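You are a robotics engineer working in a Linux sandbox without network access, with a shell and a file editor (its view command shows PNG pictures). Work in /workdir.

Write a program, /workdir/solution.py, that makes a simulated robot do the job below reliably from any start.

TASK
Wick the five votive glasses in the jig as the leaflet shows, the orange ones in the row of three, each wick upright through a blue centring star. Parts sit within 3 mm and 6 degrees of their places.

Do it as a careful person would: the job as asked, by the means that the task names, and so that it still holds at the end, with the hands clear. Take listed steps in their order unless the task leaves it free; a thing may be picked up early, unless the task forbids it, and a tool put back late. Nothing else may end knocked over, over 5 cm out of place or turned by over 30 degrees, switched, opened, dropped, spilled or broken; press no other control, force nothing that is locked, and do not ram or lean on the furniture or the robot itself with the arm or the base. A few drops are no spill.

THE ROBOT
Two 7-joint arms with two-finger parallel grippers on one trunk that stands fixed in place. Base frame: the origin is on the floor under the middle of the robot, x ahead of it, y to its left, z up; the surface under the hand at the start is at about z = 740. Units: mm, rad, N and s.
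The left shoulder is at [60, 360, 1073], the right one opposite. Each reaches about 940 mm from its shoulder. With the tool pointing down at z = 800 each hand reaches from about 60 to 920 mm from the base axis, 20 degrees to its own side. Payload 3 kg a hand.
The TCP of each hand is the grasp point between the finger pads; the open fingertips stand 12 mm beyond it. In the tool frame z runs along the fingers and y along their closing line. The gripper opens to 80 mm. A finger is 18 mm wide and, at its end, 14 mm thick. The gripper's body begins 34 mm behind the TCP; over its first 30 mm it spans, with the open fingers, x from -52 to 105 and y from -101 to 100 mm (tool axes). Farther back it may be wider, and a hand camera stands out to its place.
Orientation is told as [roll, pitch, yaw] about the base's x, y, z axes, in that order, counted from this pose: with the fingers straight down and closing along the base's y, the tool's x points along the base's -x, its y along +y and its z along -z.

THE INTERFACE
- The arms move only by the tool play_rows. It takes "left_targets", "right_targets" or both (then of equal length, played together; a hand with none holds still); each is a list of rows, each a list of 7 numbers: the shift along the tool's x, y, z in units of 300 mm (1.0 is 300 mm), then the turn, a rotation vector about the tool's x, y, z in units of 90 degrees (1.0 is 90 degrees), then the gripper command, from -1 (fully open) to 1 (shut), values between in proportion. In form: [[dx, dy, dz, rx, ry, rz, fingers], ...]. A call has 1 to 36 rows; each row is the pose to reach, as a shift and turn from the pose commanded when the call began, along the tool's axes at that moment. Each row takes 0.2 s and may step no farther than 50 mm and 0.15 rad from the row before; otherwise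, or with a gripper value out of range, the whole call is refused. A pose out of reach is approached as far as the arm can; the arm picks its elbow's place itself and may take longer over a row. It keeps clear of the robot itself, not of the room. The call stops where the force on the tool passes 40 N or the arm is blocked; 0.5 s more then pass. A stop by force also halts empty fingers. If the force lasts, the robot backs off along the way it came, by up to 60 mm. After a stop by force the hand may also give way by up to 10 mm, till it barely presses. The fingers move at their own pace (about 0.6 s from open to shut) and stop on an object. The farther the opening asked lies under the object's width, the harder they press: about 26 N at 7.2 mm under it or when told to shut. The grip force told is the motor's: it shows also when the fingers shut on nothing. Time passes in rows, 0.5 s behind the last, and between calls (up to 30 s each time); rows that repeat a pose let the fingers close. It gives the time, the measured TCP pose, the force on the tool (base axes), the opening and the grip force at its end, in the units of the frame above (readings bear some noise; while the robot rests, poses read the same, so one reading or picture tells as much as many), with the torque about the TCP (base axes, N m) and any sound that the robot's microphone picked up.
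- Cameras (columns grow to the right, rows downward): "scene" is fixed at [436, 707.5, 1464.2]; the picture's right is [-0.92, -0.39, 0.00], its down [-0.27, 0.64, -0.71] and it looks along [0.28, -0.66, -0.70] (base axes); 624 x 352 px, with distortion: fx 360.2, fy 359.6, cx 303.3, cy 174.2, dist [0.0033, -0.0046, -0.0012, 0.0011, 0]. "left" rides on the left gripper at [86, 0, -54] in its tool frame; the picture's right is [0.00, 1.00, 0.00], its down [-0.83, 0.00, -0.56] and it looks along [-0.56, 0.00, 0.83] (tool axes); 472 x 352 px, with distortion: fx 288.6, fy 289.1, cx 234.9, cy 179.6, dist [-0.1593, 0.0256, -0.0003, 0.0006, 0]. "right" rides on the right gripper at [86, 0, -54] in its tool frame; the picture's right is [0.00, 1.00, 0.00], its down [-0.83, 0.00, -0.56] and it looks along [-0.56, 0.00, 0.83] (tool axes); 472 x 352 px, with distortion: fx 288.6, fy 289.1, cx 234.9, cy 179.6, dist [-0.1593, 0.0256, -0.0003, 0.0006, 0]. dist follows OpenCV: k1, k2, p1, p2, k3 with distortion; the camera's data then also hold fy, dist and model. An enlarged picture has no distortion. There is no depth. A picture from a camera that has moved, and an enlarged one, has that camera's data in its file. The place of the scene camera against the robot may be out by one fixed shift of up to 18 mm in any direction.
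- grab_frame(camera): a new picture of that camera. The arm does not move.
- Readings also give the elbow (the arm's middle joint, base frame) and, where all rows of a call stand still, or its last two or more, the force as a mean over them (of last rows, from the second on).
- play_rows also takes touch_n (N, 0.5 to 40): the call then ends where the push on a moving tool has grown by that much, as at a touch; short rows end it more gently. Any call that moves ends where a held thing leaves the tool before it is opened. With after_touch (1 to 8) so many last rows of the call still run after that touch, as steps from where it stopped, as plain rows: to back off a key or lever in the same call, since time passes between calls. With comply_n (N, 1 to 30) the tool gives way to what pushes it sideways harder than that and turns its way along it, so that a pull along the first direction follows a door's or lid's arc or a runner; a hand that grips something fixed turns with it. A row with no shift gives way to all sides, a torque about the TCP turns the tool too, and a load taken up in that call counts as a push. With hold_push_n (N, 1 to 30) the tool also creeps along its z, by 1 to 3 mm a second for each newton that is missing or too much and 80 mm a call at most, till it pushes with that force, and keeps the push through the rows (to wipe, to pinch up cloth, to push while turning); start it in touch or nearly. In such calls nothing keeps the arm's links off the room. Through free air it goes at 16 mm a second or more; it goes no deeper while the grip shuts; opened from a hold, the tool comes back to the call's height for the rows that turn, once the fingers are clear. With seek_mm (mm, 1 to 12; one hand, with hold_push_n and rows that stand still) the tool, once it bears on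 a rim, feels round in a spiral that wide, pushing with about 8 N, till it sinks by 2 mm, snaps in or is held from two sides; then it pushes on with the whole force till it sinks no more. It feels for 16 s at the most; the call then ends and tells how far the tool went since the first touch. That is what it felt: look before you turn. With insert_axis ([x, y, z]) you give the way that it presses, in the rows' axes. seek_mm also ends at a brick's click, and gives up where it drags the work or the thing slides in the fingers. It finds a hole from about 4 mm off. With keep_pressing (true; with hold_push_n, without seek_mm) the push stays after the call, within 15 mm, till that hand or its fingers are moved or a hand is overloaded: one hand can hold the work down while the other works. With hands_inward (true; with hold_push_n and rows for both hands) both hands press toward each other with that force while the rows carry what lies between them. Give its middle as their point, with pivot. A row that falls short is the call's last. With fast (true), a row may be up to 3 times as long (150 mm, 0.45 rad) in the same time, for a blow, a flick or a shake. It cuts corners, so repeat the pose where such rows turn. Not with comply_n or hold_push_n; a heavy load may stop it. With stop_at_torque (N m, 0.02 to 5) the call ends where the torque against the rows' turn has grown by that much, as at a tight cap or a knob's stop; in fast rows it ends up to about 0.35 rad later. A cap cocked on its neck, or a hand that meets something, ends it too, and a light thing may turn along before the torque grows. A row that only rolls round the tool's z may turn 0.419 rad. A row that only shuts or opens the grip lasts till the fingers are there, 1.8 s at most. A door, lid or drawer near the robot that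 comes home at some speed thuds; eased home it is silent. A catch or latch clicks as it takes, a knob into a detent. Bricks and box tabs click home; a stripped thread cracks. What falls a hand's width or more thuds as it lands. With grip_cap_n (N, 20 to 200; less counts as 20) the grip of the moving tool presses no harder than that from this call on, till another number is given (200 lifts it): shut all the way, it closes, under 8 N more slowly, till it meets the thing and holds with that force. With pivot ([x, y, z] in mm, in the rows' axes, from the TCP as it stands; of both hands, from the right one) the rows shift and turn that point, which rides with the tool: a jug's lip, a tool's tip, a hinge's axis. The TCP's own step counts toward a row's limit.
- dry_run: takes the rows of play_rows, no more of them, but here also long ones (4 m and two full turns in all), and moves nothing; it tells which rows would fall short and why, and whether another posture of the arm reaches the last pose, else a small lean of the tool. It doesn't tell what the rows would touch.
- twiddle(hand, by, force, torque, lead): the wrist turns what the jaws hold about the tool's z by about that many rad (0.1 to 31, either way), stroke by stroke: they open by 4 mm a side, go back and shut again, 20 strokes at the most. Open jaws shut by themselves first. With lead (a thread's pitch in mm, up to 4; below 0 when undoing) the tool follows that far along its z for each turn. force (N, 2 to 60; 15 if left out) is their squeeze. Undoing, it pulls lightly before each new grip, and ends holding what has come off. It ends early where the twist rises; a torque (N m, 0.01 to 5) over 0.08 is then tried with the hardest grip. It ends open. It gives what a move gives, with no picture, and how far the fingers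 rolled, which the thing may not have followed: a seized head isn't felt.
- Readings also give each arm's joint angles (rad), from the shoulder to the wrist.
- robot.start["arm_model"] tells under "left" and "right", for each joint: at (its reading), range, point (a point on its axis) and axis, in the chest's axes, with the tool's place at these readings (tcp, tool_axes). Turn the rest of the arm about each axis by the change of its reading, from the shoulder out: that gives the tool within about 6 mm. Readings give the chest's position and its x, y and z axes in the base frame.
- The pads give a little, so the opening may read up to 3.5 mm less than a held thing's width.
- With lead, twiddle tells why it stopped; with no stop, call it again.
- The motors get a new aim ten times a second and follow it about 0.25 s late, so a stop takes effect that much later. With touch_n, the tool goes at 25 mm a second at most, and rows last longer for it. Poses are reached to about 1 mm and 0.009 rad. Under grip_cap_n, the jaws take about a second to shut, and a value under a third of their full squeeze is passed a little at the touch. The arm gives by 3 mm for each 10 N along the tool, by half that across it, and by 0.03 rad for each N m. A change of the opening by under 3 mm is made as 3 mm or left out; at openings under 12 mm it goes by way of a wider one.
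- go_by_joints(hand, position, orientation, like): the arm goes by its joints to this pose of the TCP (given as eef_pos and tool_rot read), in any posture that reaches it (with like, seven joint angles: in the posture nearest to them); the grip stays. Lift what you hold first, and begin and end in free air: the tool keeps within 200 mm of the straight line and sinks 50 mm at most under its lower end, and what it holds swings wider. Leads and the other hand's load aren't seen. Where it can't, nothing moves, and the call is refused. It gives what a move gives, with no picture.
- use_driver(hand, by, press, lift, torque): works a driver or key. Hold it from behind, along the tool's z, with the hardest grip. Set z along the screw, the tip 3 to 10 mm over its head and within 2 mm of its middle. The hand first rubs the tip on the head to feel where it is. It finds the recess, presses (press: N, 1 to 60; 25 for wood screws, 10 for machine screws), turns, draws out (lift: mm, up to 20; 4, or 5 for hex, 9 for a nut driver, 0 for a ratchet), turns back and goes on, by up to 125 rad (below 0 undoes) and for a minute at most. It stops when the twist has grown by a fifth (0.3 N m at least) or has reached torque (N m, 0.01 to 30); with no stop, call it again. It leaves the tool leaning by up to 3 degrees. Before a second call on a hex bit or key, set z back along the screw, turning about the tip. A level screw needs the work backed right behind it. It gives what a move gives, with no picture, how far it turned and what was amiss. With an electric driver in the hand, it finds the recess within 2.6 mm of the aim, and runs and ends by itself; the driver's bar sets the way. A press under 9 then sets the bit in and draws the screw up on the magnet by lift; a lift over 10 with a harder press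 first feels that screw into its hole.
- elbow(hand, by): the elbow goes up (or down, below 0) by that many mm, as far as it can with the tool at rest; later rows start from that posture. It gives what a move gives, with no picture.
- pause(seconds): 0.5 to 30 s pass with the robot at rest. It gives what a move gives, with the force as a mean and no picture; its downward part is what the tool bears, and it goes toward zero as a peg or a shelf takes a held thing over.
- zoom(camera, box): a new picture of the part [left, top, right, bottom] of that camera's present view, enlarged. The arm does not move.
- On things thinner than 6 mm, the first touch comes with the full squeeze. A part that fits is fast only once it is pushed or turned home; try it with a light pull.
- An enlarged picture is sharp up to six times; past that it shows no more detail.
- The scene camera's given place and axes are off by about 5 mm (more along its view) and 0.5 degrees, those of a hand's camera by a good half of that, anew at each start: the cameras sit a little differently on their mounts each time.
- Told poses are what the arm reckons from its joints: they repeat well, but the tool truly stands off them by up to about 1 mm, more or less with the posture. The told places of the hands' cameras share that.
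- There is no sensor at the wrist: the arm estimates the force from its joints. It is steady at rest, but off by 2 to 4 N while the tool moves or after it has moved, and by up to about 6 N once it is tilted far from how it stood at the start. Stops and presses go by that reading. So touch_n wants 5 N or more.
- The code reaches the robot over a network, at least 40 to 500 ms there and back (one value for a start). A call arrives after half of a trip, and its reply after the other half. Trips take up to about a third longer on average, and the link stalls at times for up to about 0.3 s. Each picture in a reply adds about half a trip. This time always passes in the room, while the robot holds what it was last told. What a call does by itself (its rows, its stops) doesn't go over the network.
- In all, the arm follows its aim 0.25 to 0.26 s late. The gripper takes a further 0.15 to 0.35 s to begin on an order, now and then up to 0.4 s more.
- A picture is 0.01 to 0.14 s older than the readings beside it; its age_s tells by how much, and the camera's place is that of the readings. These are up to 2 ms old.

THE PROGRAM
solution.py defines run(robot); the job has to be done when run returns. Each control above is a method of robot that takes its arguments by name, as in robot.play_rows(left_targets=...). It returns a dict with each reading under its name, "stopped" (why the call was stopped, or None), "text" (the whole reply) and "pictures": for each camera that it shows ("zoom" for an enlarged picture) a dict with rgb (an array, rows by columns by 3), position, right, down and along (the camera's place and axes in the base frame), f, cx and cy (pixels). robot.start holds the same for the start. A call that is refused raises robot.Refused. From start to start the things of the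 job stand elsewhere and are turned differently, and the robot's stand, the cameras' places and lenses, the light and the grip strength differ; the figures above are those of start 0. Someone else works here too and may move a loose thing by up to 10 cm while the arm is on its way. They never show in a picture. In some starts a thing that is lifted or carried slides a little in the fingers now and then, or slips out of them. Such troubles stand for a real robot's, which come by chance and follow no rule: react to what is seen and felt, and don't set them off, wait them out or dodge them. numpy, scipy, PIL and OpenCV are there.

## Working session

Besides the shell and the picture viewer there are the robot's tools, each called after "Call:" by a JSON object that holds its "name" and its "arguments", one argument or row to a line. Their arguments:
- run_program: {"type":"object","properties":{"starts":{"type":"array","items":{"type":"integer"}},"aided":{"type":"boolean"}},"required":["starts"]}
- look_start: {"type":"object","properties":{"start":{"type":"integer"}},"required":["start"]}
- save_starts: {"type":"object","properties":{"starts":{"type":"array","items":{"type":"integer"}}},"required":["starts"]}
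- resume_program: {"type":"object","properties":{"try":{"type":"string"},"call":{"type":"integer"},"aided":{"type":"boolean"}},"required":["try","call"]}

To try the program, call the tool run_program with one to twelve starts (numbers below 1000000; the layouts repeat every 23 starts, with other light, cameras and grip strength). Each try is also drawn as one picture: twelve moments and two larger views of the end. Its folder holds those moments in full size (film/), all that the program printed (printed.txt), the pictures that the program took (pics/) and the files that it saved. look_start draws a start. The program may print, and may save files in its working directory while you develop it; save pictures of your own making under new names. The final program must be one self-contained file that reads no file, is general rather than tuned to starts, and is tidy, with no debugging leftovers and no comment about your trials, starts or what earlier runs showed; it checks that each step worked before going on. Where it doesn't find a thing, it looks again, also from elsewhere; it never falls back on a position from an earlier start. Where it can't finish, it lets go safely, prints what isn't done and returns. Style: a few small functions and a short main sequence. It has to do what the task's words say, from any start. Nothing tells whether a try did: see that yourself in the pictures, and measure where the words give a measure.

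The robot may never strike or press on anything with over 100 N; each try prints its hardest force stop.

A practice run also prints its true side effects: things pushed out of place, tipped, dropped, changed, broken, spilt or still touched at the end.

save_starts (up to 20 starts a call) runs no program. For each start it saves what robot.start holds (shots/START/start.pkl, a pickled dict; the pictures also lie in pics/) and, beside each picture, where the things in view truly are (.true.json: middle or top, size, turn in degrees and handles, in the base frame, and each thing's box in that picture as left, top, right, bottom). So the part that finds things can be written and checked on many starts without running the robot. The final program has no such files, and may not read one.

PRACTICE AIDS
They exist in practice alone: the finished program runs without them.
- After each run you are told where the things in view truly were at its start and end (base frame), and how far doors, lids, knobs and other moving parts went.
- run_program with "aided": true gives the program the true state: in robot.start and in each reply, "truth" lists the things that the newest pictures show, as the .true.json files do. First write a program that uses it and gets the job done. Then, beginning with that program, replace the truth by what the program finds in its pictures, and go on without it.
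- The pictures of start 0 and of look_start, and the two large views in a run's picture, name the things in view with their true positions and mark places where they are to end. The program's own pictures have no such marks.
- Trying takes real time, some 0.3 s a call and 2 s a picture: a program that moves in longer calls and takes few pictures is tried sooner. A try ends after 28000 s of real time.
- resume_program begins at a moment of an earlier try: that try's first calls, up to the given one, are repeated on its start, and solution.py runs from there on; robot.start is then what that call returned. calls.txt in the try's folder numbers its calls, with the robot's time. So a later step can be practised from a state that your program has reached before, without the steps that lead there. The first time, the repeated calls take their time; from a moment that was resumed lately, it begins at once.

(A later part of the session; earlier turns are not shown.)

Call:
{"name": "run_program", "arguments": {
  "starts": [73,74,75,76,77,78,79],
  "aided": true
}}

```text
start 73: the program ran to its end; ended at 1562 s after 733 calls; force stops 0; side effects: none; picture: runs/026_start73/film.png
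truly, at the start (base frame, mm): wicking jig middle [628.0, 115.0, 755.0], turned -90.0 degrees; votive glass middle [732.0, 397.0, 784.0], turned -88.0 degrees; votive wick middle [758.0, -83.0, 792.0], turned 90.0 degrees; wick centring star middle [809.0, -141.0, 755.0], turned -170.0 degrees; votive glass middle [755.0, 475.0, 784.0], turned -13.0 degrees; votive wick middle [758.0, -129.0, 792.0], turned 90.0 degrees; wick centring star middle [663.0, -92.0, 764.0], turned 114.0 degrees; votive glass middle [751.0, 225.0, 765.0], turned 179.0 degrees; votive wick middle [758.0, -175.0, 792.0], turned 90.0 degrees; wick centring star middle [701.0, -230.0, 765.0], turned 117.0 degrees; votive glass middle [628.0, 528.0, 784.0], turned -153.0 degrees; votive wick middle [758.0, -221.0, 792.0], turned 90.0 degrees; wick centring star middle [584.0, -135.0, 764.0], turned -90.0 degrees; votive glass middle [513.0, 381.0, 784.0], turned 44.0 degrees; votive wick middle [758.0, -267.0, 792.0], turned 90.0 degrees; wick centring star middle [570.0, -255.0, 764.0], turned -76.0 degrees
truly, at the end (base frame, mm): wicking jig middle [628.0, 115.0, 755.0], turned -90.0 degrees; votive glass middle [664.0, 115.0, 786.0], turned -176.0 degrees; votive wick middle [694.0, 138.0, 775.0], turned 18.0 degrees; wick centring star middle [809.0, -141.0, 755.0], turned -170.0 degrees; votive glass middle [664.0, 21.0, 786.0], turned -78.0 degrees; votive wick middle [758.0, -129.0, 792.0], turned 90.0 degrees; wick centring star middle [663.0, -92.0, 764.0], turned 114.0 degrees; votive glass middle [664.0, 210.0, 786.0], turned 154.0 degrees; votive wick middle [758.0, -175.0, 792.0], turned 90.0 degrees; wick centring star middle [701.0, -230.0, 765.0], turned 117.0 degrees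; votive glass middle [588.0, 162.0, 786.0], turned 180.0 degrees; votive wick middle [665.0, 210.0, 803.0], turned 54.0 degrees; wick centring star middle [584.0, -135.0, 764.0], turned -90.0 degrees; votive glass middle [588.0, 68.0, 786.0], turned -80.0 degrees; votive wick middle [758.0, -267.0, 792.0], turned 90.0 degrees; wick centring star middle [570.0, -255.0, 764.0], turned -76.0 degrees

start 74: the program ran to its end; ended at 1986 s after 1130 calls; force stops 0; side effects: none; picture: runs/026_start74/film.png
truly, at the start (base frame, mm): wicking jig middle [678.0, 115.0, 755.0], turned -90.0 degrees; votive glass middle [753.0, 419.0, 784.0], turned -167.0 degrees; votive wick middle [808.0, -83.0, 792.0], turned 90.0 degrees; wick centring star middle [723.0, -100.0, 764.0], turned -90.0 degrees; votive glass middle [721.0, 328.0, 784.0], turned 155.0 degrees; votive wick middle [808.0, -129.0, 792.0], turned 90.0 degrees; wick centring star middle [756.0, -176.0, 765.0], turned -176.0 degrees; votive glass middle [810.0, 280.0, 777.0], turned -96.0 degrees; votive wick middle [808.0, -175.0, 792.0], turned 90.0 degrees; wick centring star middle [660.0, -99.0, 764.0], turned -96.0 degrees; votive glass middle [677.0, 514.0, 784.0], turned 111.0 degrees; votive wick middle [808.0, -221.0, 792.0], turned 90.0 degrees; wick centring star middle [550.0, -57.0, 750.0], turned 54.0 degrees; votive glass middle [575.0, 414.0, 784.0], turned -126.0 degrees; votive wick middle [808.0, -267.0, 792.0], turned 90.0 degrees; wick centring star middle [634.0, -215.0, 764.0], turned -90.0 degrees
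truly, at the end (base frame, mm): wicking jig middle [678.0, 115.0, 755.0], turned -90.0 degrees; votive glass middle [714.0, 115.0, 786.0], turned 166.0 degrees; votive wick middle [638.0, 162.0, 803.0], turned 111.0 degrees; wick centring star middle [644.0, 163.0, 820.0], turned -89.0 degrees; votive glass middle [714.0, 210.0, 786.0], turned 112.0 degrees; votive wick middle [714.0, 116.0, 803.0], turned 83.0 degrees; wick centring star middle [636.0, 64.0, 820.0], turned 150.0 degrees; votive glass middle [714.0, 21.0, 786.0], turned 5.0 degrees; votive wick middle [638.0, 69.0, 803.0], turned -175.0 degrees; wick centring star middle [711.0, 121.0, 820.0], turned 30.0 degrees; votive glass middle [638.0, 69.0, 786.0], turned 75.0 degrees; votive wick middle [714.0, 20.0, 803.0], turned 81.0 degrees; wick centring star middle [711.0, 214.0, 820.0], turned 31.0 degrees; votive glass middle [638.0, 162.0, 786.0], turned -154.0 degrees; votive wick middle [714.0, 209.0, 803.0], turned 162.0 degrees; wick centring star middle [719.0, 21.0, 820.0], turned -90.0 degrees

start 75: the program ran to its end; ended at 1766 s after 1019 calls; force stops 0; side effects: none; picture: runs/026_start75/film.png
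truly, at the start (base frame, mm): wicking jig middle [698.0, 136.0, 755.0], turned 9.0 degrees; votive glass middle [802.0, 329.0, 784.0], turned -139.0 degrees; votive wick middle [808.0, -68.0, 792.0], turned 90.0 degrees; wick centring star middle [745.0, -63.0, 765.0], turned -179.0 degrees; votive glass middle [832.0, 450.0, 784.0], turned -159.0 degrees; votive wick middle [807.0, -114.0, 792.0], turned 90.0 degrees; wick centring star middle [687.0, -160.0, 765.0], turned 180.0 degrees; votive glass middle [714.0, 333.0, 784.0], turned 25.0 degrees; votive wick middle [807.0, -160.0, 792.0], turned 90.0 degrees; wick centring star middle [723.0, -235.0, 764.0], turned -90.0 degrees; votive glass middle [677.0, 592.0, 765.0], turned 177.0 degrees; votive wick middle [807.0, -206.0, 792.0], turned 90.0 degrees; wick centring star middle [554.0, -40.0, 755.0], turned 70.0 degrees; votive glass middle [506.0, 327.0, 765.0], turned 95.0 degrees; votive wick middle [807.0, -252.0, 792.0], turned 90.0 degrees; wick centring star middle [630.0, -235.0, 764.0], turned -111.0 degrees
truly, at the end (base frame, mm): wicking jig middle [698.0, 136.0, 755.0], turned 9.0 degrees; votive glass middle [692.0, 172.0, 786.0], turned 170.0 degrees; votive wick middle [786.0, 187.0, 803.0], turned 70.0 degrees; wick centring star middle [748.0, 101.0, 820.0], turned 129.0 degrees; votive glass middle [785.0, 187.0, 786.0], turned 147.0 degrees; votive wick middle [692.0, 172.0, 803.0], turned 80.0 degrees; wick centring star middle [688.0, 168.0, 820.0], turned 129.0 degrees; votive glass middle [599.0, 157.0, 786.0], turned 0.0 degrees; votive wick middle [751.0, 105.0, 803.0], turned 78.0 degrees; wick centring star middle [784.0, 193.0, 820.0], turned 10.0 degrees; votive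 glass middle [658.0, 89.0, 786.0], turned -77.0 degrees; votive wick middle [659.0, 89.0, 803.0], turned 119.0 degrees; wick centring star middle [654.0, 86.0, 820.0], turned 129.0 degrees; votive glass middle [751.0, 104.0, 786.0], turned -104.0 degrees; wick centring star middle [605.0, 155.0, 820.0], turned -111.0 degrees; napkin middle [708.0, -418.0, 756.0], its own corners [[685.0, -461.0, 740.0], [630.0, -407.0, 744.0], [669.0, -303.0, 769.0], [805.0, -481.0, 741.0]], 34% lying open

start 76: the program ran to its end; ended at 2690 s after 1498 calls; force stops 0; side effects: none; picture: runs/026_start76/film.png
truly, at the start (base frame, mm): wicking jig middle [678.0, 115.0, 755.0], turned -90.0 degrees; votive glass middle [825.0, 503.0, 784.0], turned 92.0 degrees; votive wick middle [808.0, -83.0, 792.0], turned 90.0 degrees; wick centring star middle [739.0, -100.0, 764.0], turned -66.0 degrees; votive glass middle [787.0, 362.0, 784.0], turned 37.0 degrees; votive wick middle [808.0, -129.0, 792.0], turned 90.0 degrees; wick centring star middle [724.0, -175.0, 765.0], turned -90.0 degrees; votive glass middle [709.0, 298.0, 784.0], turned -84.0 degrees; votive wick middle [808.0, -175.0, 792.0], turned 90.0 degrees; wick centring star middle [724.0, -250.0, 764.0], turned -90.0 degrees; votive glass middle [750.0, 552.0, 777.0], turned -106.0 degrees; votive wick middle [808.0, -221.0, 792.0], turned 90.0 degrees; wick centring star middle [623.0, -79.0, 763.0], turned 111.0 degrees; votive glass middle [496.0, 346.0, 765.0], turned -90.0 degrees; votive wick middle [808.0, -267.0, 792.0], turned 90.0 degrees; wick centring star middle [555.0, -72.0, 755.0], turned 29.0 degrees
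truly, at the end (base frame, mm): wicking jig middle [678.0, 115.0, 755.0], turned -90.0 degrees; votive glass middle [714.0, 21.0, 786.0], turned -79.0 degrees; votive wick middle [638.0, 161.0, 803.0], turned 138.0 degrees; wick centring star middle [712.0, 119.0, 820.0], turned 30.0 degrees; votive glass middle [714.0, 115.0, 786.0], turned -3.0 degrees; votive wick middle [715.0, 115.0, 803.0], turned 85.0 degrees; wick centring star middle [635.0, 167.0, 820.0], turned 30.0 degrees; votive glass middle [715.0, 209.0, 786.0], turned -99.0 degrees; votive wick middle [715.0, 20.0, 803.0], turned 98.0 degrees; wick centring star middle [720.0, 210.0, 820.0], turned -89.0 degrees; votive glass middle [638.0, 68.0, 786.0], turned -151.0 degrees; votive wick middle [638.0, 67.0, 803.0], turned 150.0 degrees; wick centring star middle [712.0, 25.0, 820.0], turned 30.0 degrees; votive glass middle [638.0, 162.0, 786.0], turned 23.0 degrees; votive wick middle [715.0, 209.0, 803.0], turned 138.0 degrees; wick centring star middle [635.0, 63.0, 820.0], turned 150.0 degrees

start 77: the program ran to its end; ended at 1683 s after 909 calls; force stops 0; side effects: vt wick4 is still touched; picture: runs/026_start77/film.png
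truly, at the start (base frame, mm): wicking jig middle [628.0, 65.0, 755.0], turned -90.0 degrees; votive glass middle [749.0, 334.0, 784.0], turned 83.0 degrees; votive wick middle [758.0, -133.0, 792.0], turned 90.0 degrees; wick centring star middle [700.0, -130.0, 765.0], turned -178.0 degrees; votive glass middle [674.0, 385.0, 784.0], turned -80.0 degrees; votive wick middle [758.0, -179.0, 792.0], turned 90.0 degrees; wick centring star middle [674.0, -225.0, 765.0], turned -90.0 degrees; votive glass middle [652.0, 311.0, 784.0], turned -90.0 degrees; votive wick middle [758.0, -225.0, 792.0], turned 90.0 degrees; wick centring star middle [674.0, -300.0, 764.0], turned -90.0 degrees; votive glass middle [770.0, 462.0, 784.0], turned 54.0 degrees; votive wick middle [758.0, -271.0, 792.0], turned 90.0 degrees; wick centring star middle [481.0, -86.0, 750.0], turned -39.0 degrees; votive glass middle [447.0, 347.0, 765.0], turned 91.0 degrees; votive wick middle [758.0, -317.0, 792.0], turned 90.0 degrees; wick centring star middle [581.0, -185.0, 764.0], turned 43.0 degrees
truly, at the end (base frame, mm): wicking jig middle [628.0, 65.0, 755.0], turned -90.0 degrees; votive glass middle [664.0, -29.0, 786.0], turned 29.0 degrees; votive wick middle [664.0, -30.0, 803.0], turned 96.0 degrees; wick centring star middle [630.0, -70.0, 781.0], turned 83.0 degrees; votive glass middle [665.0, 65.0, 786.0], turned -111.0 degrees; votive wick middle [664.0, 66.0, 803.0], turned 105.0 degrees; wick centring star middle [674.0, -224.0, 765.0], turned -90.0 degrees; votive glass middle [664.0, 159.0, 786.0], turned -85.0 degrees; votive wick middle [588.0, 111.0, 803.0], turned 109.0 degrees; votive glass middle [588.0, 18.0, 786.0], turned -42.0 degrees; votive wick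 middle [664.0, 158.0, 803.0], turned 82.0 degrees; wick centring star middle [481.0, -86.0, 750.0], turned -39.0 degrees; votive glass middle [588.0, 112.0, 786.0], turned -101.0 degrees; votive wick middle [687.0, -128.0, 755.0], turned 180.0 degrees; wick centring star middle [582.0, -184.0, 764.0], turned 43.0 degrees; wick board middle [658.0, -224.0, 747.0], turned -90.0 degrees

start 78: the program ran to its end; ended at 1113 s after 646 calls; force stops 0; side effects: vt wick3 is still touched; picture: runs/026_start78/film.png
truly, at the start (base frame, mm): wicking jig middle [628.0, 15.0, 755.0], turned -90.0 degrees; votive glass middle [775.0, 236.0, 784.0], turned -177.0 degrees; votive wick middle [758.0, -183.0, 792.0], turned 90.0 degrees; wick centring star middle [698.0, -241.0, 764.0], turned -60.0 degrees; votive glass middle [702.0, 403.0, 784.0], turned -111.0 degrees; votive wick middle [758.0, -229.0, 792.0], turned 90.0 degrees; wick centring star middle [810.0, -311.0, 755.0], turned -159.0 degrees; votive glass middle [676.0, 216.0, 784.0], turned 52.0 degrees; votive wick middle [758.0, -275.0, 792.0], turned 90.0 degrees; wick centring star middle [687.0, -327.0, 764.0], turned 50.0 degrees; votive glass middle [705.0, 327.0, 784.0], turned 101.0 degrees; votive wick middle [758.0, -321.0, 792.0], turned 90.0 degrees; wick centring star middle [563.0, -296.0, 764.0], turned 81.0 degrees; votive glass middle [569.0, 263.0, 784.0], turned 23.0 degrees; votive wick middle [758.0, -367.0, 792.0], turned 90.0 degrees; wick centring star middle [467.0, -174.0, 750.0], turned 20.0 degrees
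truly, at the end (base frame, mm): wicking jig middle [628.0, 15.0, 755.0], turned -90.0 degrees; votive glass middle [665.0, -79.0, 786.0], turned 133.0 degrees; votive wick middle [664.0, 109.0, 803.0], turned 97.0 degrees; wick centring star middle [699.0, -242.0, 764.0], turned -60.0 degrees; votive glass middle [665.0, 15.0, 786.0], turned -140.0 degrees; votive wick middle [664.0, 15.0, 803.0], turned 103.0 degrees; wick centring star middle [812.0, -312.0, 755.0], turned -158.0 degrees; votive glass middle [665.0, 109.0, 786.0], turned 26.0 degrees; votive wick middle [664.0, -79.0, 803.0], turned 110.0 degrees; wick centring star middle [638.0, -236.0, 764.0], turned 84.0 degrees; votive glass middle [589.0, -32.0, 786.0], turned 64.0 degrees; votive wick middle [720.0, -348.0, 758.0], turned 127.0 degrees; wick centring star middle [564.0, -298.0, 764.0], turned 81.0 degrees; votive glass middle [589.0, 62.0, 786.0], turned -2.0 degrees; votive wick middle [589.0, 63.0, 803.0], turned 143.0 degrees; wick centring star middle [467.0, -174.0, 750.0], turned 20.0 degrees

start 79: the program ran to its end; ended at 1811 s after 1006 calls; force stops 0; side effects: none; picture: runs/026_start79/film.png
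truly, at the start (base frame, mm): wicking jig middle [651.0, 114.0, 755.0], turned -29.0 degrees; votive glass middle [741.0, 544.0, 777.0], turned -63.0 degrees; votive wick middle [808.0, -83.0, 792.0], turned 90.0 degrees; wick centring star middle [737.0, -104.0, 764.0], turned 15.0 degrees; votive glass middle [779.0, 446.0, 784.0], turned -12.0 degrees; votive wick middle [808.0, -129.0, 792.0], turned 90.0 degrees; wick centring star middle [724.0, -175.0, 765.0], turned -90.0 degrees; votive glass middle [680.0, 369.0, 784.0], turned -154.0 degrees; votive wick middle [808.0, -175.0, 792.0], turned 90.0 degrees; wick centring star middle [724.0, -250.0, 764.0], turned -90.0 degrees; votive glass middle [777.0, 359.0, 784.0], turned -68.0 degrees; votive wick middle [808.0, -221.0, 792.0], turned 90.0 degrees; wick centring star middle [627.0, -90.0, 764.0], turned 71.0 degrees; votive glass middle [585.0, 381.0, 784.0], turned -94.0 degrees; votive wick middle [808.0, -267.0, 792.0], turned 90.0 degrees; wick centring star middle [635.0, -251.0, 764.0], turned 26.0 degrees
truly, at the end (base frame, mm): wicking jig middle [651.0, 114.0, 755.0], turned -29.0 degrees; votive glass middle [751.0, 100.0, 786.0], turned -125.0 degrees; votive wick middle [674.0, 56.0, 803.0], turned 139.0 degrees; wick centring star middle [769.0, 29.0, 771.0], turned 13.0 degrees; votive glass middle [669.0, 146.0, 786.0], turned -40.0 degrees; votive wick middle [586.0, 192.0, 803.0], turned 90.0 degrees; wick centring star middle [593.0, 108.0, 820.0], turned -30.0 degrees; votive glass middle [587.0, 191.0, 786.0], turned -168.0 degrees; votive wick middle [590.0, 102.0, 803.0], turned 149.0 degrees; wick centring star middle [754.0, 106.0, 820.0], turned -29.0 degrees; votive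 glass middle [673.0, 56.0, 786.0], turned -129.0 degrees; votive wick middle [751.0, 101.0, 803.0], turned 70.0 degrees; wick centring star middle [589.0, 187.0, 820.0], turned -148.0 degrees; votive glass middle [590.0, 102.0, 786.0], turned -128.0 degrees; votive wick middle [669.0, 145.0, 803.0], turned 73.0 degrees; wick centring star middle [672.0, 150.0, 820.0], turned -29.0 degrees
```

```bash
cd /workdir && ls && ls src dev && wc -l src/*.py && ls runs | tail -20
```

```text
__pycache__
data
dev
pics
runs
shots
solution.py
src
start0
dev:
base0.py
cal1.py
cal2.py
cal3.py
cal4.py
collect.py
e1.py
e2.py
e3.py
e4.py
ed.py
fk.py
holds.py
lg
lib.py
lib0.py
meas.py
mk.sh
mont.py
rg
sd
shape0.py
show.py
sm
t1.py
t10.py
t11.py
t12.py
t13.py
t14.py
t15.py
t16.py
t17.py
t18.py
t19.py
t2.py
t20.py
t21.py
t22.py
t22b.py
t23.py
t24.py
t25.py
t26.py
t27.py
t28.py
t29.py
t3.py
t30.py
t31.py
t32.py
t33.py
t34.py
t35.py
t36.py
t37.py
t38.py
t4.py
t5.py
t6.py
t7.py
t8.py
t9.py
wrap.py
x_drop.py
x_flip.py
x_flip2.py
x_slip.py
x_up.py

src:
a_geometry.py
b_parts.py
c_vision.py
d_finding.py
e_hand.py
f_planning.py
g_bench.py
h_job.py
  122 src/a_geometry.py
   63 src/b_parts.py
  197 src/c_vision.py
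  126 src/d_finding.py
  138 src/e_hand.py
  137 src/f_planning.py
  174 src/g_bench.py
  225 src/h_job.py
 1182 total
020_start38
020_start50
020_start55
021_start23
022_start61
022_start62
022_start63
022_start71
022_start72
022_start73
023_start63
024_start63
025_start63
026_start73
026_start74
026_start75
026_start76
026_start77
026_start78
026_start79
```

```bash
cd /workdir && cat src/a*.py src/b*.py src/c*.py
```

```text
import contextlib
import itertools
from dataclasses import dataclass, replace
from functools import cached_property

import cv2
import numpy as np
from scipy import ndimage, optimize
from scipy.spatial.transform import Rotation

UP = np.array([0.0, 0.0, 1.0])
POINTING_DOWN = np.diag([-1.0, 1.0, -1.0])
TABLE, BOARD = 740.0, 754.0


class Trouble(Exception):
    """A step did not go as planned."""


# ---------------------------------------------------------------- geometry

def norm(v):
    return np.linalg.norm(v, axis=-1)


def unit(v):
    v = np.asarray(v, float)
    return v / np.maximum(norm(v), 1e-9)[..., None]


def dot(a, b):
    return np.sum(a * b, axis=-1)


def turn(vector):
    """Rotation matrices from rotation vectors."""
    vector = np.array(vector, float)
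    return Rotation.from_rotvec(vector.reshape(-1, 3)).as_matrix().reshape(vector.shape + (3,))


def yawed(angle):
    return turn(np.multiply.outer(angle, UP))


def swing(a, b):
    """The shortest rotation vector that takes direction a to direction b."""
    axis = np.cross(a, b) + [1e-8, 0, 0]
    return unit(axis) * np.arctan2(norm(axis), dot(a, b))[..., None]


def wrap(angle, period=2 * np.pi):
    return (angle + period / 2) % period - period / 2


def grid(*axes):
    """All combinations of the values, as one flat array per axis."""
    return [a.ravel() for a in np.meshgrid(*axes, indexing="ij")]


def circle(radius, z, count=32):
    angle = np.arange(count) * 2 * np.pi / count
    return np.c_[radius * np.cos(angle), radius * np.sin(angle), np.full(count, float(z))]


def block(xs, ys, zs):
    return np.stack(grid(xs, ys, zs), axis=1).astype(float)


@dataclass
class Pose:
    """A position p and axes R; both may have leading dimensions to hold many poses."""
    p: np.ndarray
    R: np.ndarray

    def __matmul__(self, other):
        return Pose(self.p + (self.R @ other.p[..., None])[..., 0], self.R @ other.R)

    def __getitem__(self, index):
        return Pose(self.p[index], self.R[index])

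    def inverse(self):
        back = np.swapaxes(self.R, -1, -2)
        return Pose(-(back @ self.p[..., None])[..., 0], back)

    def carry(self, points):
        return self.p[..., None, :] + points @ np.swapaxes(self.R, -1, -2)

    def shifted(self, shift):
        return Pose(self.p + shift, self.R)

    def nudged(self, step):
        """Shifted by step[:3] and turned by step[3:], along and about its own axes."""
        return self @ Pose(np.asarray(step[:3], float), turn(step[3:]))

    def levelled(self):
        """Spun about its own z until its y is level."""
        return Pose(self.p, yawed(np.arctan2(self.axis[1], self.axis[0])) @ turn([0, np.radians(self.tilt), 0]))

    @property
    def axis(self):
        return self.R[..., 2]

    @property
    def tilt(self):
        return np.degrees(np.arccos(np.clip(self.axis[..., 2], -1, 1)))


def hand_axes(yaw, pitch=0.0):
    """Tool axes pointing down; a positive pitch points the fingers away from the camera's side."""
    return yawed(yaw) @ turn(np.multiply.outer(pitch, [0.0, -1.0, 0.0])) @ POINTING_DOWN


def blend(start, goal, shares, long_way=False, bow=0.0):
    """Tool poses along a straight line; lean and yaw change separately. Halfway, the fingers point by bow more toward the robot."""
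    leans = [swing(-UP, pose.axis) for pose in (start, goal)]
    plumb = [turn(-lean) @ pose.R @ POINTING_DOWN for lean, pose in zip(leans, (start, goal))]
    first, last = (np.arctan2(R[1, 0], R[0, 0]) for R in plumb)
    change = wrap(last - first)
    change -= long_way * np.copysign(2 * np.pi, change)
    share = np.asarray(shares)[:, None]
    lean = leans[0] + share * (leans[1] - leans[0]) + np.sin(np.pi * share) * [0, bow, 0]
    return Pose(start.p + share * (goal.p - start.p), turn(lean) @ hand_axes(first + share[:, 0] * change))


# ---------------------------------------------------------------- the things

def slab(length, width, bottom, top, corner=13.5):
    outline = circle(corner, bottom)
    outline[:, :2] += np.sign(outline[:, :2] + 1e-9) * [length / 2 - corner, width / 2 - corner]
    return np.r_[outline, outline + (top - bottom) * UP]


def cylinder(radius, bottom, top):
    return np.r_[circle(radius, bottom), circle(radius, top)]


def star_pieces():
    arm = block([-4, 4], [0, 28.8], [7, 10])
    foot = np.r_[block([-4, 4], [25.8, 28.8], [7]), block([-4, 4], [27.6, 28.8], [0])]
    return [cylinder(9, 7, 21)] + [piece @ R.T for R in yawed(THIRDS) for piece in (arm, foot)]


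@dataclass(eq=False)
class Kind:
    """A sort of thing. Its frame has the origin in the middle of its foot, with z up."""
    name: str
    colour: str             # the picture layer in which it stands out
    pieces: list            # its convex pieces
    height: float
    radius: float = 0.0
    tone: tuple = (0, 0)    # the range of that layer that counts as its colour
    width: float = 0.0      # across the place where it is gripped
    grips: tuple = ()       # heights at which it may be gripped
    seat: float = 0.0       # height of its foot when it is in the jig
    sag: float = 0.0        # how far it can slide down in the fingers and still be held


THIRDS = np.radians([0, 120, 240])
JIG = Kind("jig", "warm", [slab(280, 160, 4.5, 29.7)], 30, tone=(0.48, 0.8))
TRAY = Kind("board", "warm", [slab(280, 240, 3, 14)], 14, tone=(0.17, 9))
ORANGE = Kind("orange glass", "orange", [np.r_[circle(23.3, 0), cylinder(24.8, 1.6, 59.8)]], 60, 25, (0.52, 9), 50, (42, 30, 18), 756.5, 28)
GREEN = replace(ORANGE, name="green glass", colour="green", tone=(0.12, 9))
WICK = Kind("wick", "warm", [cylinder(10, 0, 2), cylinder(1.1, 2, 82)], 82, 10, (-0.15, 0.15), 2.2, (74, 56, 40, 30), 763, 18)
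STAR = Kind("star", "blue", star_pieces(), 21, 29, (0.3, 9), 18, (24.5,), 810, 8)
GLASSES = (ORANGE, GREEN)

POCKETS = np.array([[-94, 36, 0], [0, 36, 0], [94, 36, 0], [-47, -40, 0], [47, -40, 0]], float)
STACKS = 3 * [(ORANGE, WICK, STAR)] + 2 * [(GREEN, WICK, STAR)]


@dataclass(eq=False)
class Part:
    kind: Kind
    pose: Pose
    seen_by: object = None  # the hand that has measured it from close by
    seated: bool = False    # whether it was seen to sit properly in its pocket

    @property
    def middle(self):
        return self.pose.p + self.pose.axis * self.kind.height / 2

    def overlaps(self, other):
        """Whether the two are sightings of one and the same part."""
        span = 45 if self.kind is WICK and min(self.pose.tilt, other.pose.tilt) > 45 else 1.2 * self.kind.radius + 5
        return self.kind is other.kind and norm((self.middle - other.middle)[:2]) < span


# ---------------------------------------------------------------- seeing

FINGER = np.r_[block([-10, 10], [-1, 15], [13, -8]), block([-14, 14], [5, 45], [-30])]
QUARTER_TURN = np.array([[0.0, -1.0], [1.0, 0.0]])
WAX = np.float32([0.1, -0.15])
ANYHOW = np.eye(6)
ON_THE_LEVEL = ANYHOW[[0, 1, 5]]
NOT_AT_ALL = ANYHOW[:0]


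class View:
    """An undistorted picture, with the pose of the hand that took it. The fingers are blanked out."""

    def __init__(self, hand, picture):
        self.hand, self.tool = hand, hand.pose
        self.f, self.centre = picture["f"], np.array([picture["cx"], picture["cy"]])
        self.raw = np.log(cv2.GaussianBlur(picture["rgb"].astype(np.float32), (0, 0), 0.7) + 3)
        for side in (-1, 1):
            finger = self.project(self.tool.carry((FINGER + [0, hand.width / 2, 0]) * [1, side, 1]))
            cv2.fillConvexPoly(self.raw, cv2.convexHull(finger.astype(np.int32)), [np.nan] * 3)

    @cached_property
    def layers(self):
        red, green, blue = np.moveaxis(self.raw - self.hand.grey, -1, 0)
        r, b = red - green, blue - green
        return {"light": green, "all": np.dstack([green, 2 * r, 2 * b]), "warm": r - b,
                "orange": np.clip(np.minimum(1.5 * r, -3 * b), 0, 0.66),
                "green": np.clip(np.minimum(-1.5 * r - 0.6 * b, -2 * b), -0.3, 0.25),
                "blue": np.minimum(b - r, -3 * r)}

    @property
    def camera(self):
        return self.tool @ self.hand.mount

    def project(self, points):
        local = self.camera.inverse().carry(points)
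        return local[..., :2] / np.maximum(local[..., 2:], 1) * self.f + self.centre

    def scale(self, points):
        """Pixels to a millimetre at these points."""
        return self.f / np.maximum(dot(points - self.camera.p, self.camera.axis), 20)


def sample(image, pixels):
    """The image's values at the pixels; NaN outside it."""
    flat = pixels.reshape(-1, 2).astype(np.float32)
    rows = np.resize(flat, (len(flat) // 1000 + 1, 1000, 2))
    values = cv2.remap(image, rows, None, cv2.INTER_LINEAR, borderValue=[np.nan] * 3)
    return values.reshape(-1, *image.shape[2:])[:len(flat)].reshape(pixels.shape[:-1] + image.shape[2:])


def agreed(values, share=0.5):
    """A quantile over the views (first axis) that leaves out those that do not see the place."""
    seen = np.isfinite(values).sum(axis=0)
    rank = np.floor(share * np.maximum(seen - 1, 0)).astype(int)
    return np.take_along_axis(np.sort(values, axis=0), rank[None], axis=0)[0], seen


def falling(image):
    """A gauge for edges across which the image's value falls."""
    return lambda pixels, normals: sample(image, pixels - normals) - sample(image, pixels + normals)


def contrast(image):
    """A gauge for edges of any colours."""
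    return lambda pixels, normals: norm(falling(image)(pixels, normals)) / 2


def ridge(image, half_width, tint=None):
    """A gauge for thin lines that differ from what lies on both sides; if a tint is given, toward that tint."""
    def gauge(pixels, normals):
        middle, left, right = (sample(image, pixels + side * normals * half_width) for side in (0, -1, 1))
        strength = np.minimum(norm(middle - left), norm(middle - right)) * np.maximum(dot(unit(middle - left), unit(middle - right)), 0)
        if tint is None:
            return strength
        middle, left, right = (norm(colour[..., 1:] - tint) for colour in (middle, left, right))
        return strength * (middle < 0.8 * np.minimum(left, right) + 0.04)
    return gauge


def stem_gauge(view, point):
    return ridge(view.layers["all"], 1.3 * view.scale(point) + 1.5, WAX)


def silhouette(view, pose, pieces):
    """Model points along the outline of some convex pieces, with their outward normals in the picture."""
    cover, points, normals = np.zeros(view.raw.shape[:2], np.float32), [], []
    for piece in pieces:
        pixels = view.project(pose.carry(piece))
        hull = cv2.convexHull(pixels.astype(np.float32), returnPoints=False)[:, 0]
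        cv2.fillConvexPoly(cover, np.round(pixels[hull] * 16).astype(np.int32), 1, shift=4)
        hull = np.append(hull, hull[0])
        sides = np.diff(pixels[hull], axis=0)
        along = np.r_[0, np.cumsum(norm(sides))]
        place = np.interp(np.arange(0, along[-1] - 0.1, max(4, along[-1] / 300)), along, np.arange(len(hull)))
        side, share = place.astype(int), place[:, None] % 1
        points.append(piece[hull[side]] * (1 - share) + piece[hull[side + 1]] * share)
        normals.append(unit(sides[side]) @ QUARTER_TURN)
    points, normals = np.concatenate(points), np.concatenate(normals)
    outside = sample(cover, view.project(pose.carry(points)) + 2.5 * normals) < 0.1
    return points[outside], normals[outside]


def across(view, pose, points, tangents):
    """Normals in the picture of a model curve."""
    return unit(view.project(pose.carry(points + tangents)) - view.project(pose.carry(points))) @ QUARTER_TURN


def ring(view, pose, radius, z, centre=(0, 0, 0)):
    points = circle(radius, z, 48)
    return points + centre, across(view, pose, points + centre, np.cross(UP, points) * 0.01)


def features(view, kind, pose):
    """What shows of a thing: groups of model points, their normals, and a gauge for such an edge."""
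    if kind is WICK:
        stem, tip = np.outer(np.arange(8, 81, 0.5), UP), np.outer([82] * 12, UP)
        stem = stem[(stem[:, 2] > 68) | ~(sample(view.layers["blue"], view.project(pose.carry(stem))) > STAR.tone[0])]
        gauge, wood_grain = stem_gauge(view, pose.p), np.interp(view.scale(pose.p), [0.7, 1.3], [0.02, 0.08])
        yield stem, across(view, pose, stem, UP), lambda pixels, normals: gauge(pixels, normals) - wood_grain
        yield tip, across(view, pose, tip, UP) @ QUARTER_TURN, contrast(view.layers["all"])
        yield *ring(view, pose, 10, 2), contrast(view.layers["all"])
        return
    points, normals = silhouette(view, pose, kind.pieces)
    sunk = kind in GLASSES and norm(view.hand.jig.carry(POCKETS) + 17 * UP - pose.p).min() < 20
    shown = points[:, 2] > (45 if sunk else -1)
    yield points[shown], normals[shown], falling(view.layers[kind.colour])
    if sunk:
        yield *ring(view, pose, 23.6, 59.5), ridge(view.layers["all"], 1.8 * view.scale(pose.p + 60 * pose.axis))
    if kind is JIG:
        eye = pose.inverse().carry(view.camera.p[None])[0]
        for pocket, (z, way) in itertools.product(POCKETS, ((28.3, 1), (17.2, -1))):
            points, normals = ring(view, pose, 25.25, z, pocket)
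            wall_shows = dot(points - eye, unit((points - pocket) * [1, 1, 0])) / eye[2] * view.scale(pose.p) > 0.35
            yield points[wall_shows], way * normals[wall_shows], falling(view.layers["light"])


def trace(view, kind, pose, reach):
    """Search across the model's edges. Gives the points that have a match, their normals, the matching pixels,
    and the number of points that the picture covers."""
    span = max(reach * view.scale(pose.p), 2)
    steps = np.linspace(-span, span, 33)
    found, covered = [], 0
    for points, normals, gauge in features(view, kind, pose):
        pixels = view.project(pose.carry(points))[:, None] + steps[:, None] * normals[:, None]
        response = gauge(pixels, normals[:, None])
        covered += np.isfinite(response[:, 16]).sum()
        best = np.argmax(np.nan_to_num(response) * np.exp(-0.4 * (steps / span) ** 2), axis=1)
        rows = np.arange(len(points))
        match = np.isfinite(response[:, 16]) & (response[rows, best] > 0.04)
        found.append(np.c_[points, normals, pixels[rows, best]][match])
    found = np.concatenate(found)
    return found[:, :3], found[:, 3:5], found[:, 5:], covered


def fit(views, kind, pose, reaches=(6, 3, 1.5, 1), freedom=ANYHOW, calibrate=False):
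    """Fit a thing's edges to the views, and give its pose and the share of its edges that were confirmed.
    The rows of freedom are the shifts and turns that it may make. With calibrate, the camera's mount is fitted too."""
    hand, middle = views[0].hand, UP * kind.height / 2
    lever = np.repeat([1, 1 / max(kind.height, kind.radius, 100 * calibrate)], 3)
    for reach in reaches:
        traces = [trace(view, kind, pose, reach) for view in views]
        scales = [view.scale(pose.p) for view in views]
        mount = hand.mount

        def moved(x):
            step = x[:len(freedom)] @ freedom * lever
            R = turn(step[3:]) @ pose.R
            if calibrate:
                hand.mount = mount.nudged(x[-6:] * lever)
            return Pose(pose.p + (pose.R - R) @ middle + step[:3], R)

        def misses(x):
            trial = moved(x)
            return np.concatenate([dot(view.project(trial.carry(points)) - pixels, normals) / scale
                                   for view, scale, (points, normals, pixels, _) in zip(views, scales, traces)] + [0.1 * x])

        result = optimize.least_squares(misses, np.zeros(len(freedom) + 6 * calibrate), loss="cauchy",
                                        f_scale=reach / 3, ftol=1e-3, max_nfev=12)
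        pose = moved(result.x)
    confirmed = np.sum(np.abs(result.fun[:len(result.fun) - len(result.x)]) < 0.6 * reaches[-1])
    return pose, confirmed / max(sum(t[3] for t in traces), 60)


def mouth_evidence(views, pose):
    """How clearly a glass's inner rim and inner floor show, inside its outline, where this pose would put them."""
    total = 0.0
    for view, (radius, z) in itertools.product(views, ((22.5, 60), (21.3, 11))):
        points, normals = ring(view, pose, radius, z)
        pixels, scale = view.project(pose.carry(points)), view.scale(pose.p)
        outline = cv2.convexHull(view.project(pose.carry(ORANGE.pieces[0])).astype(np.float32))
        inside = np.array([cv2.pointPolygonTest(outline, tuple(pixel), True) > 2 * scale for pixel in pixels])
        steps = np.nan_to_num(falling(view.layers["all"])(pixels, normals * scale)) * inside[:, None]
        total += np.minimum(norm(ndimage.median_filter(steps, size=(9, 1), mode="wrap")), 0.15).mean()
    return total
```

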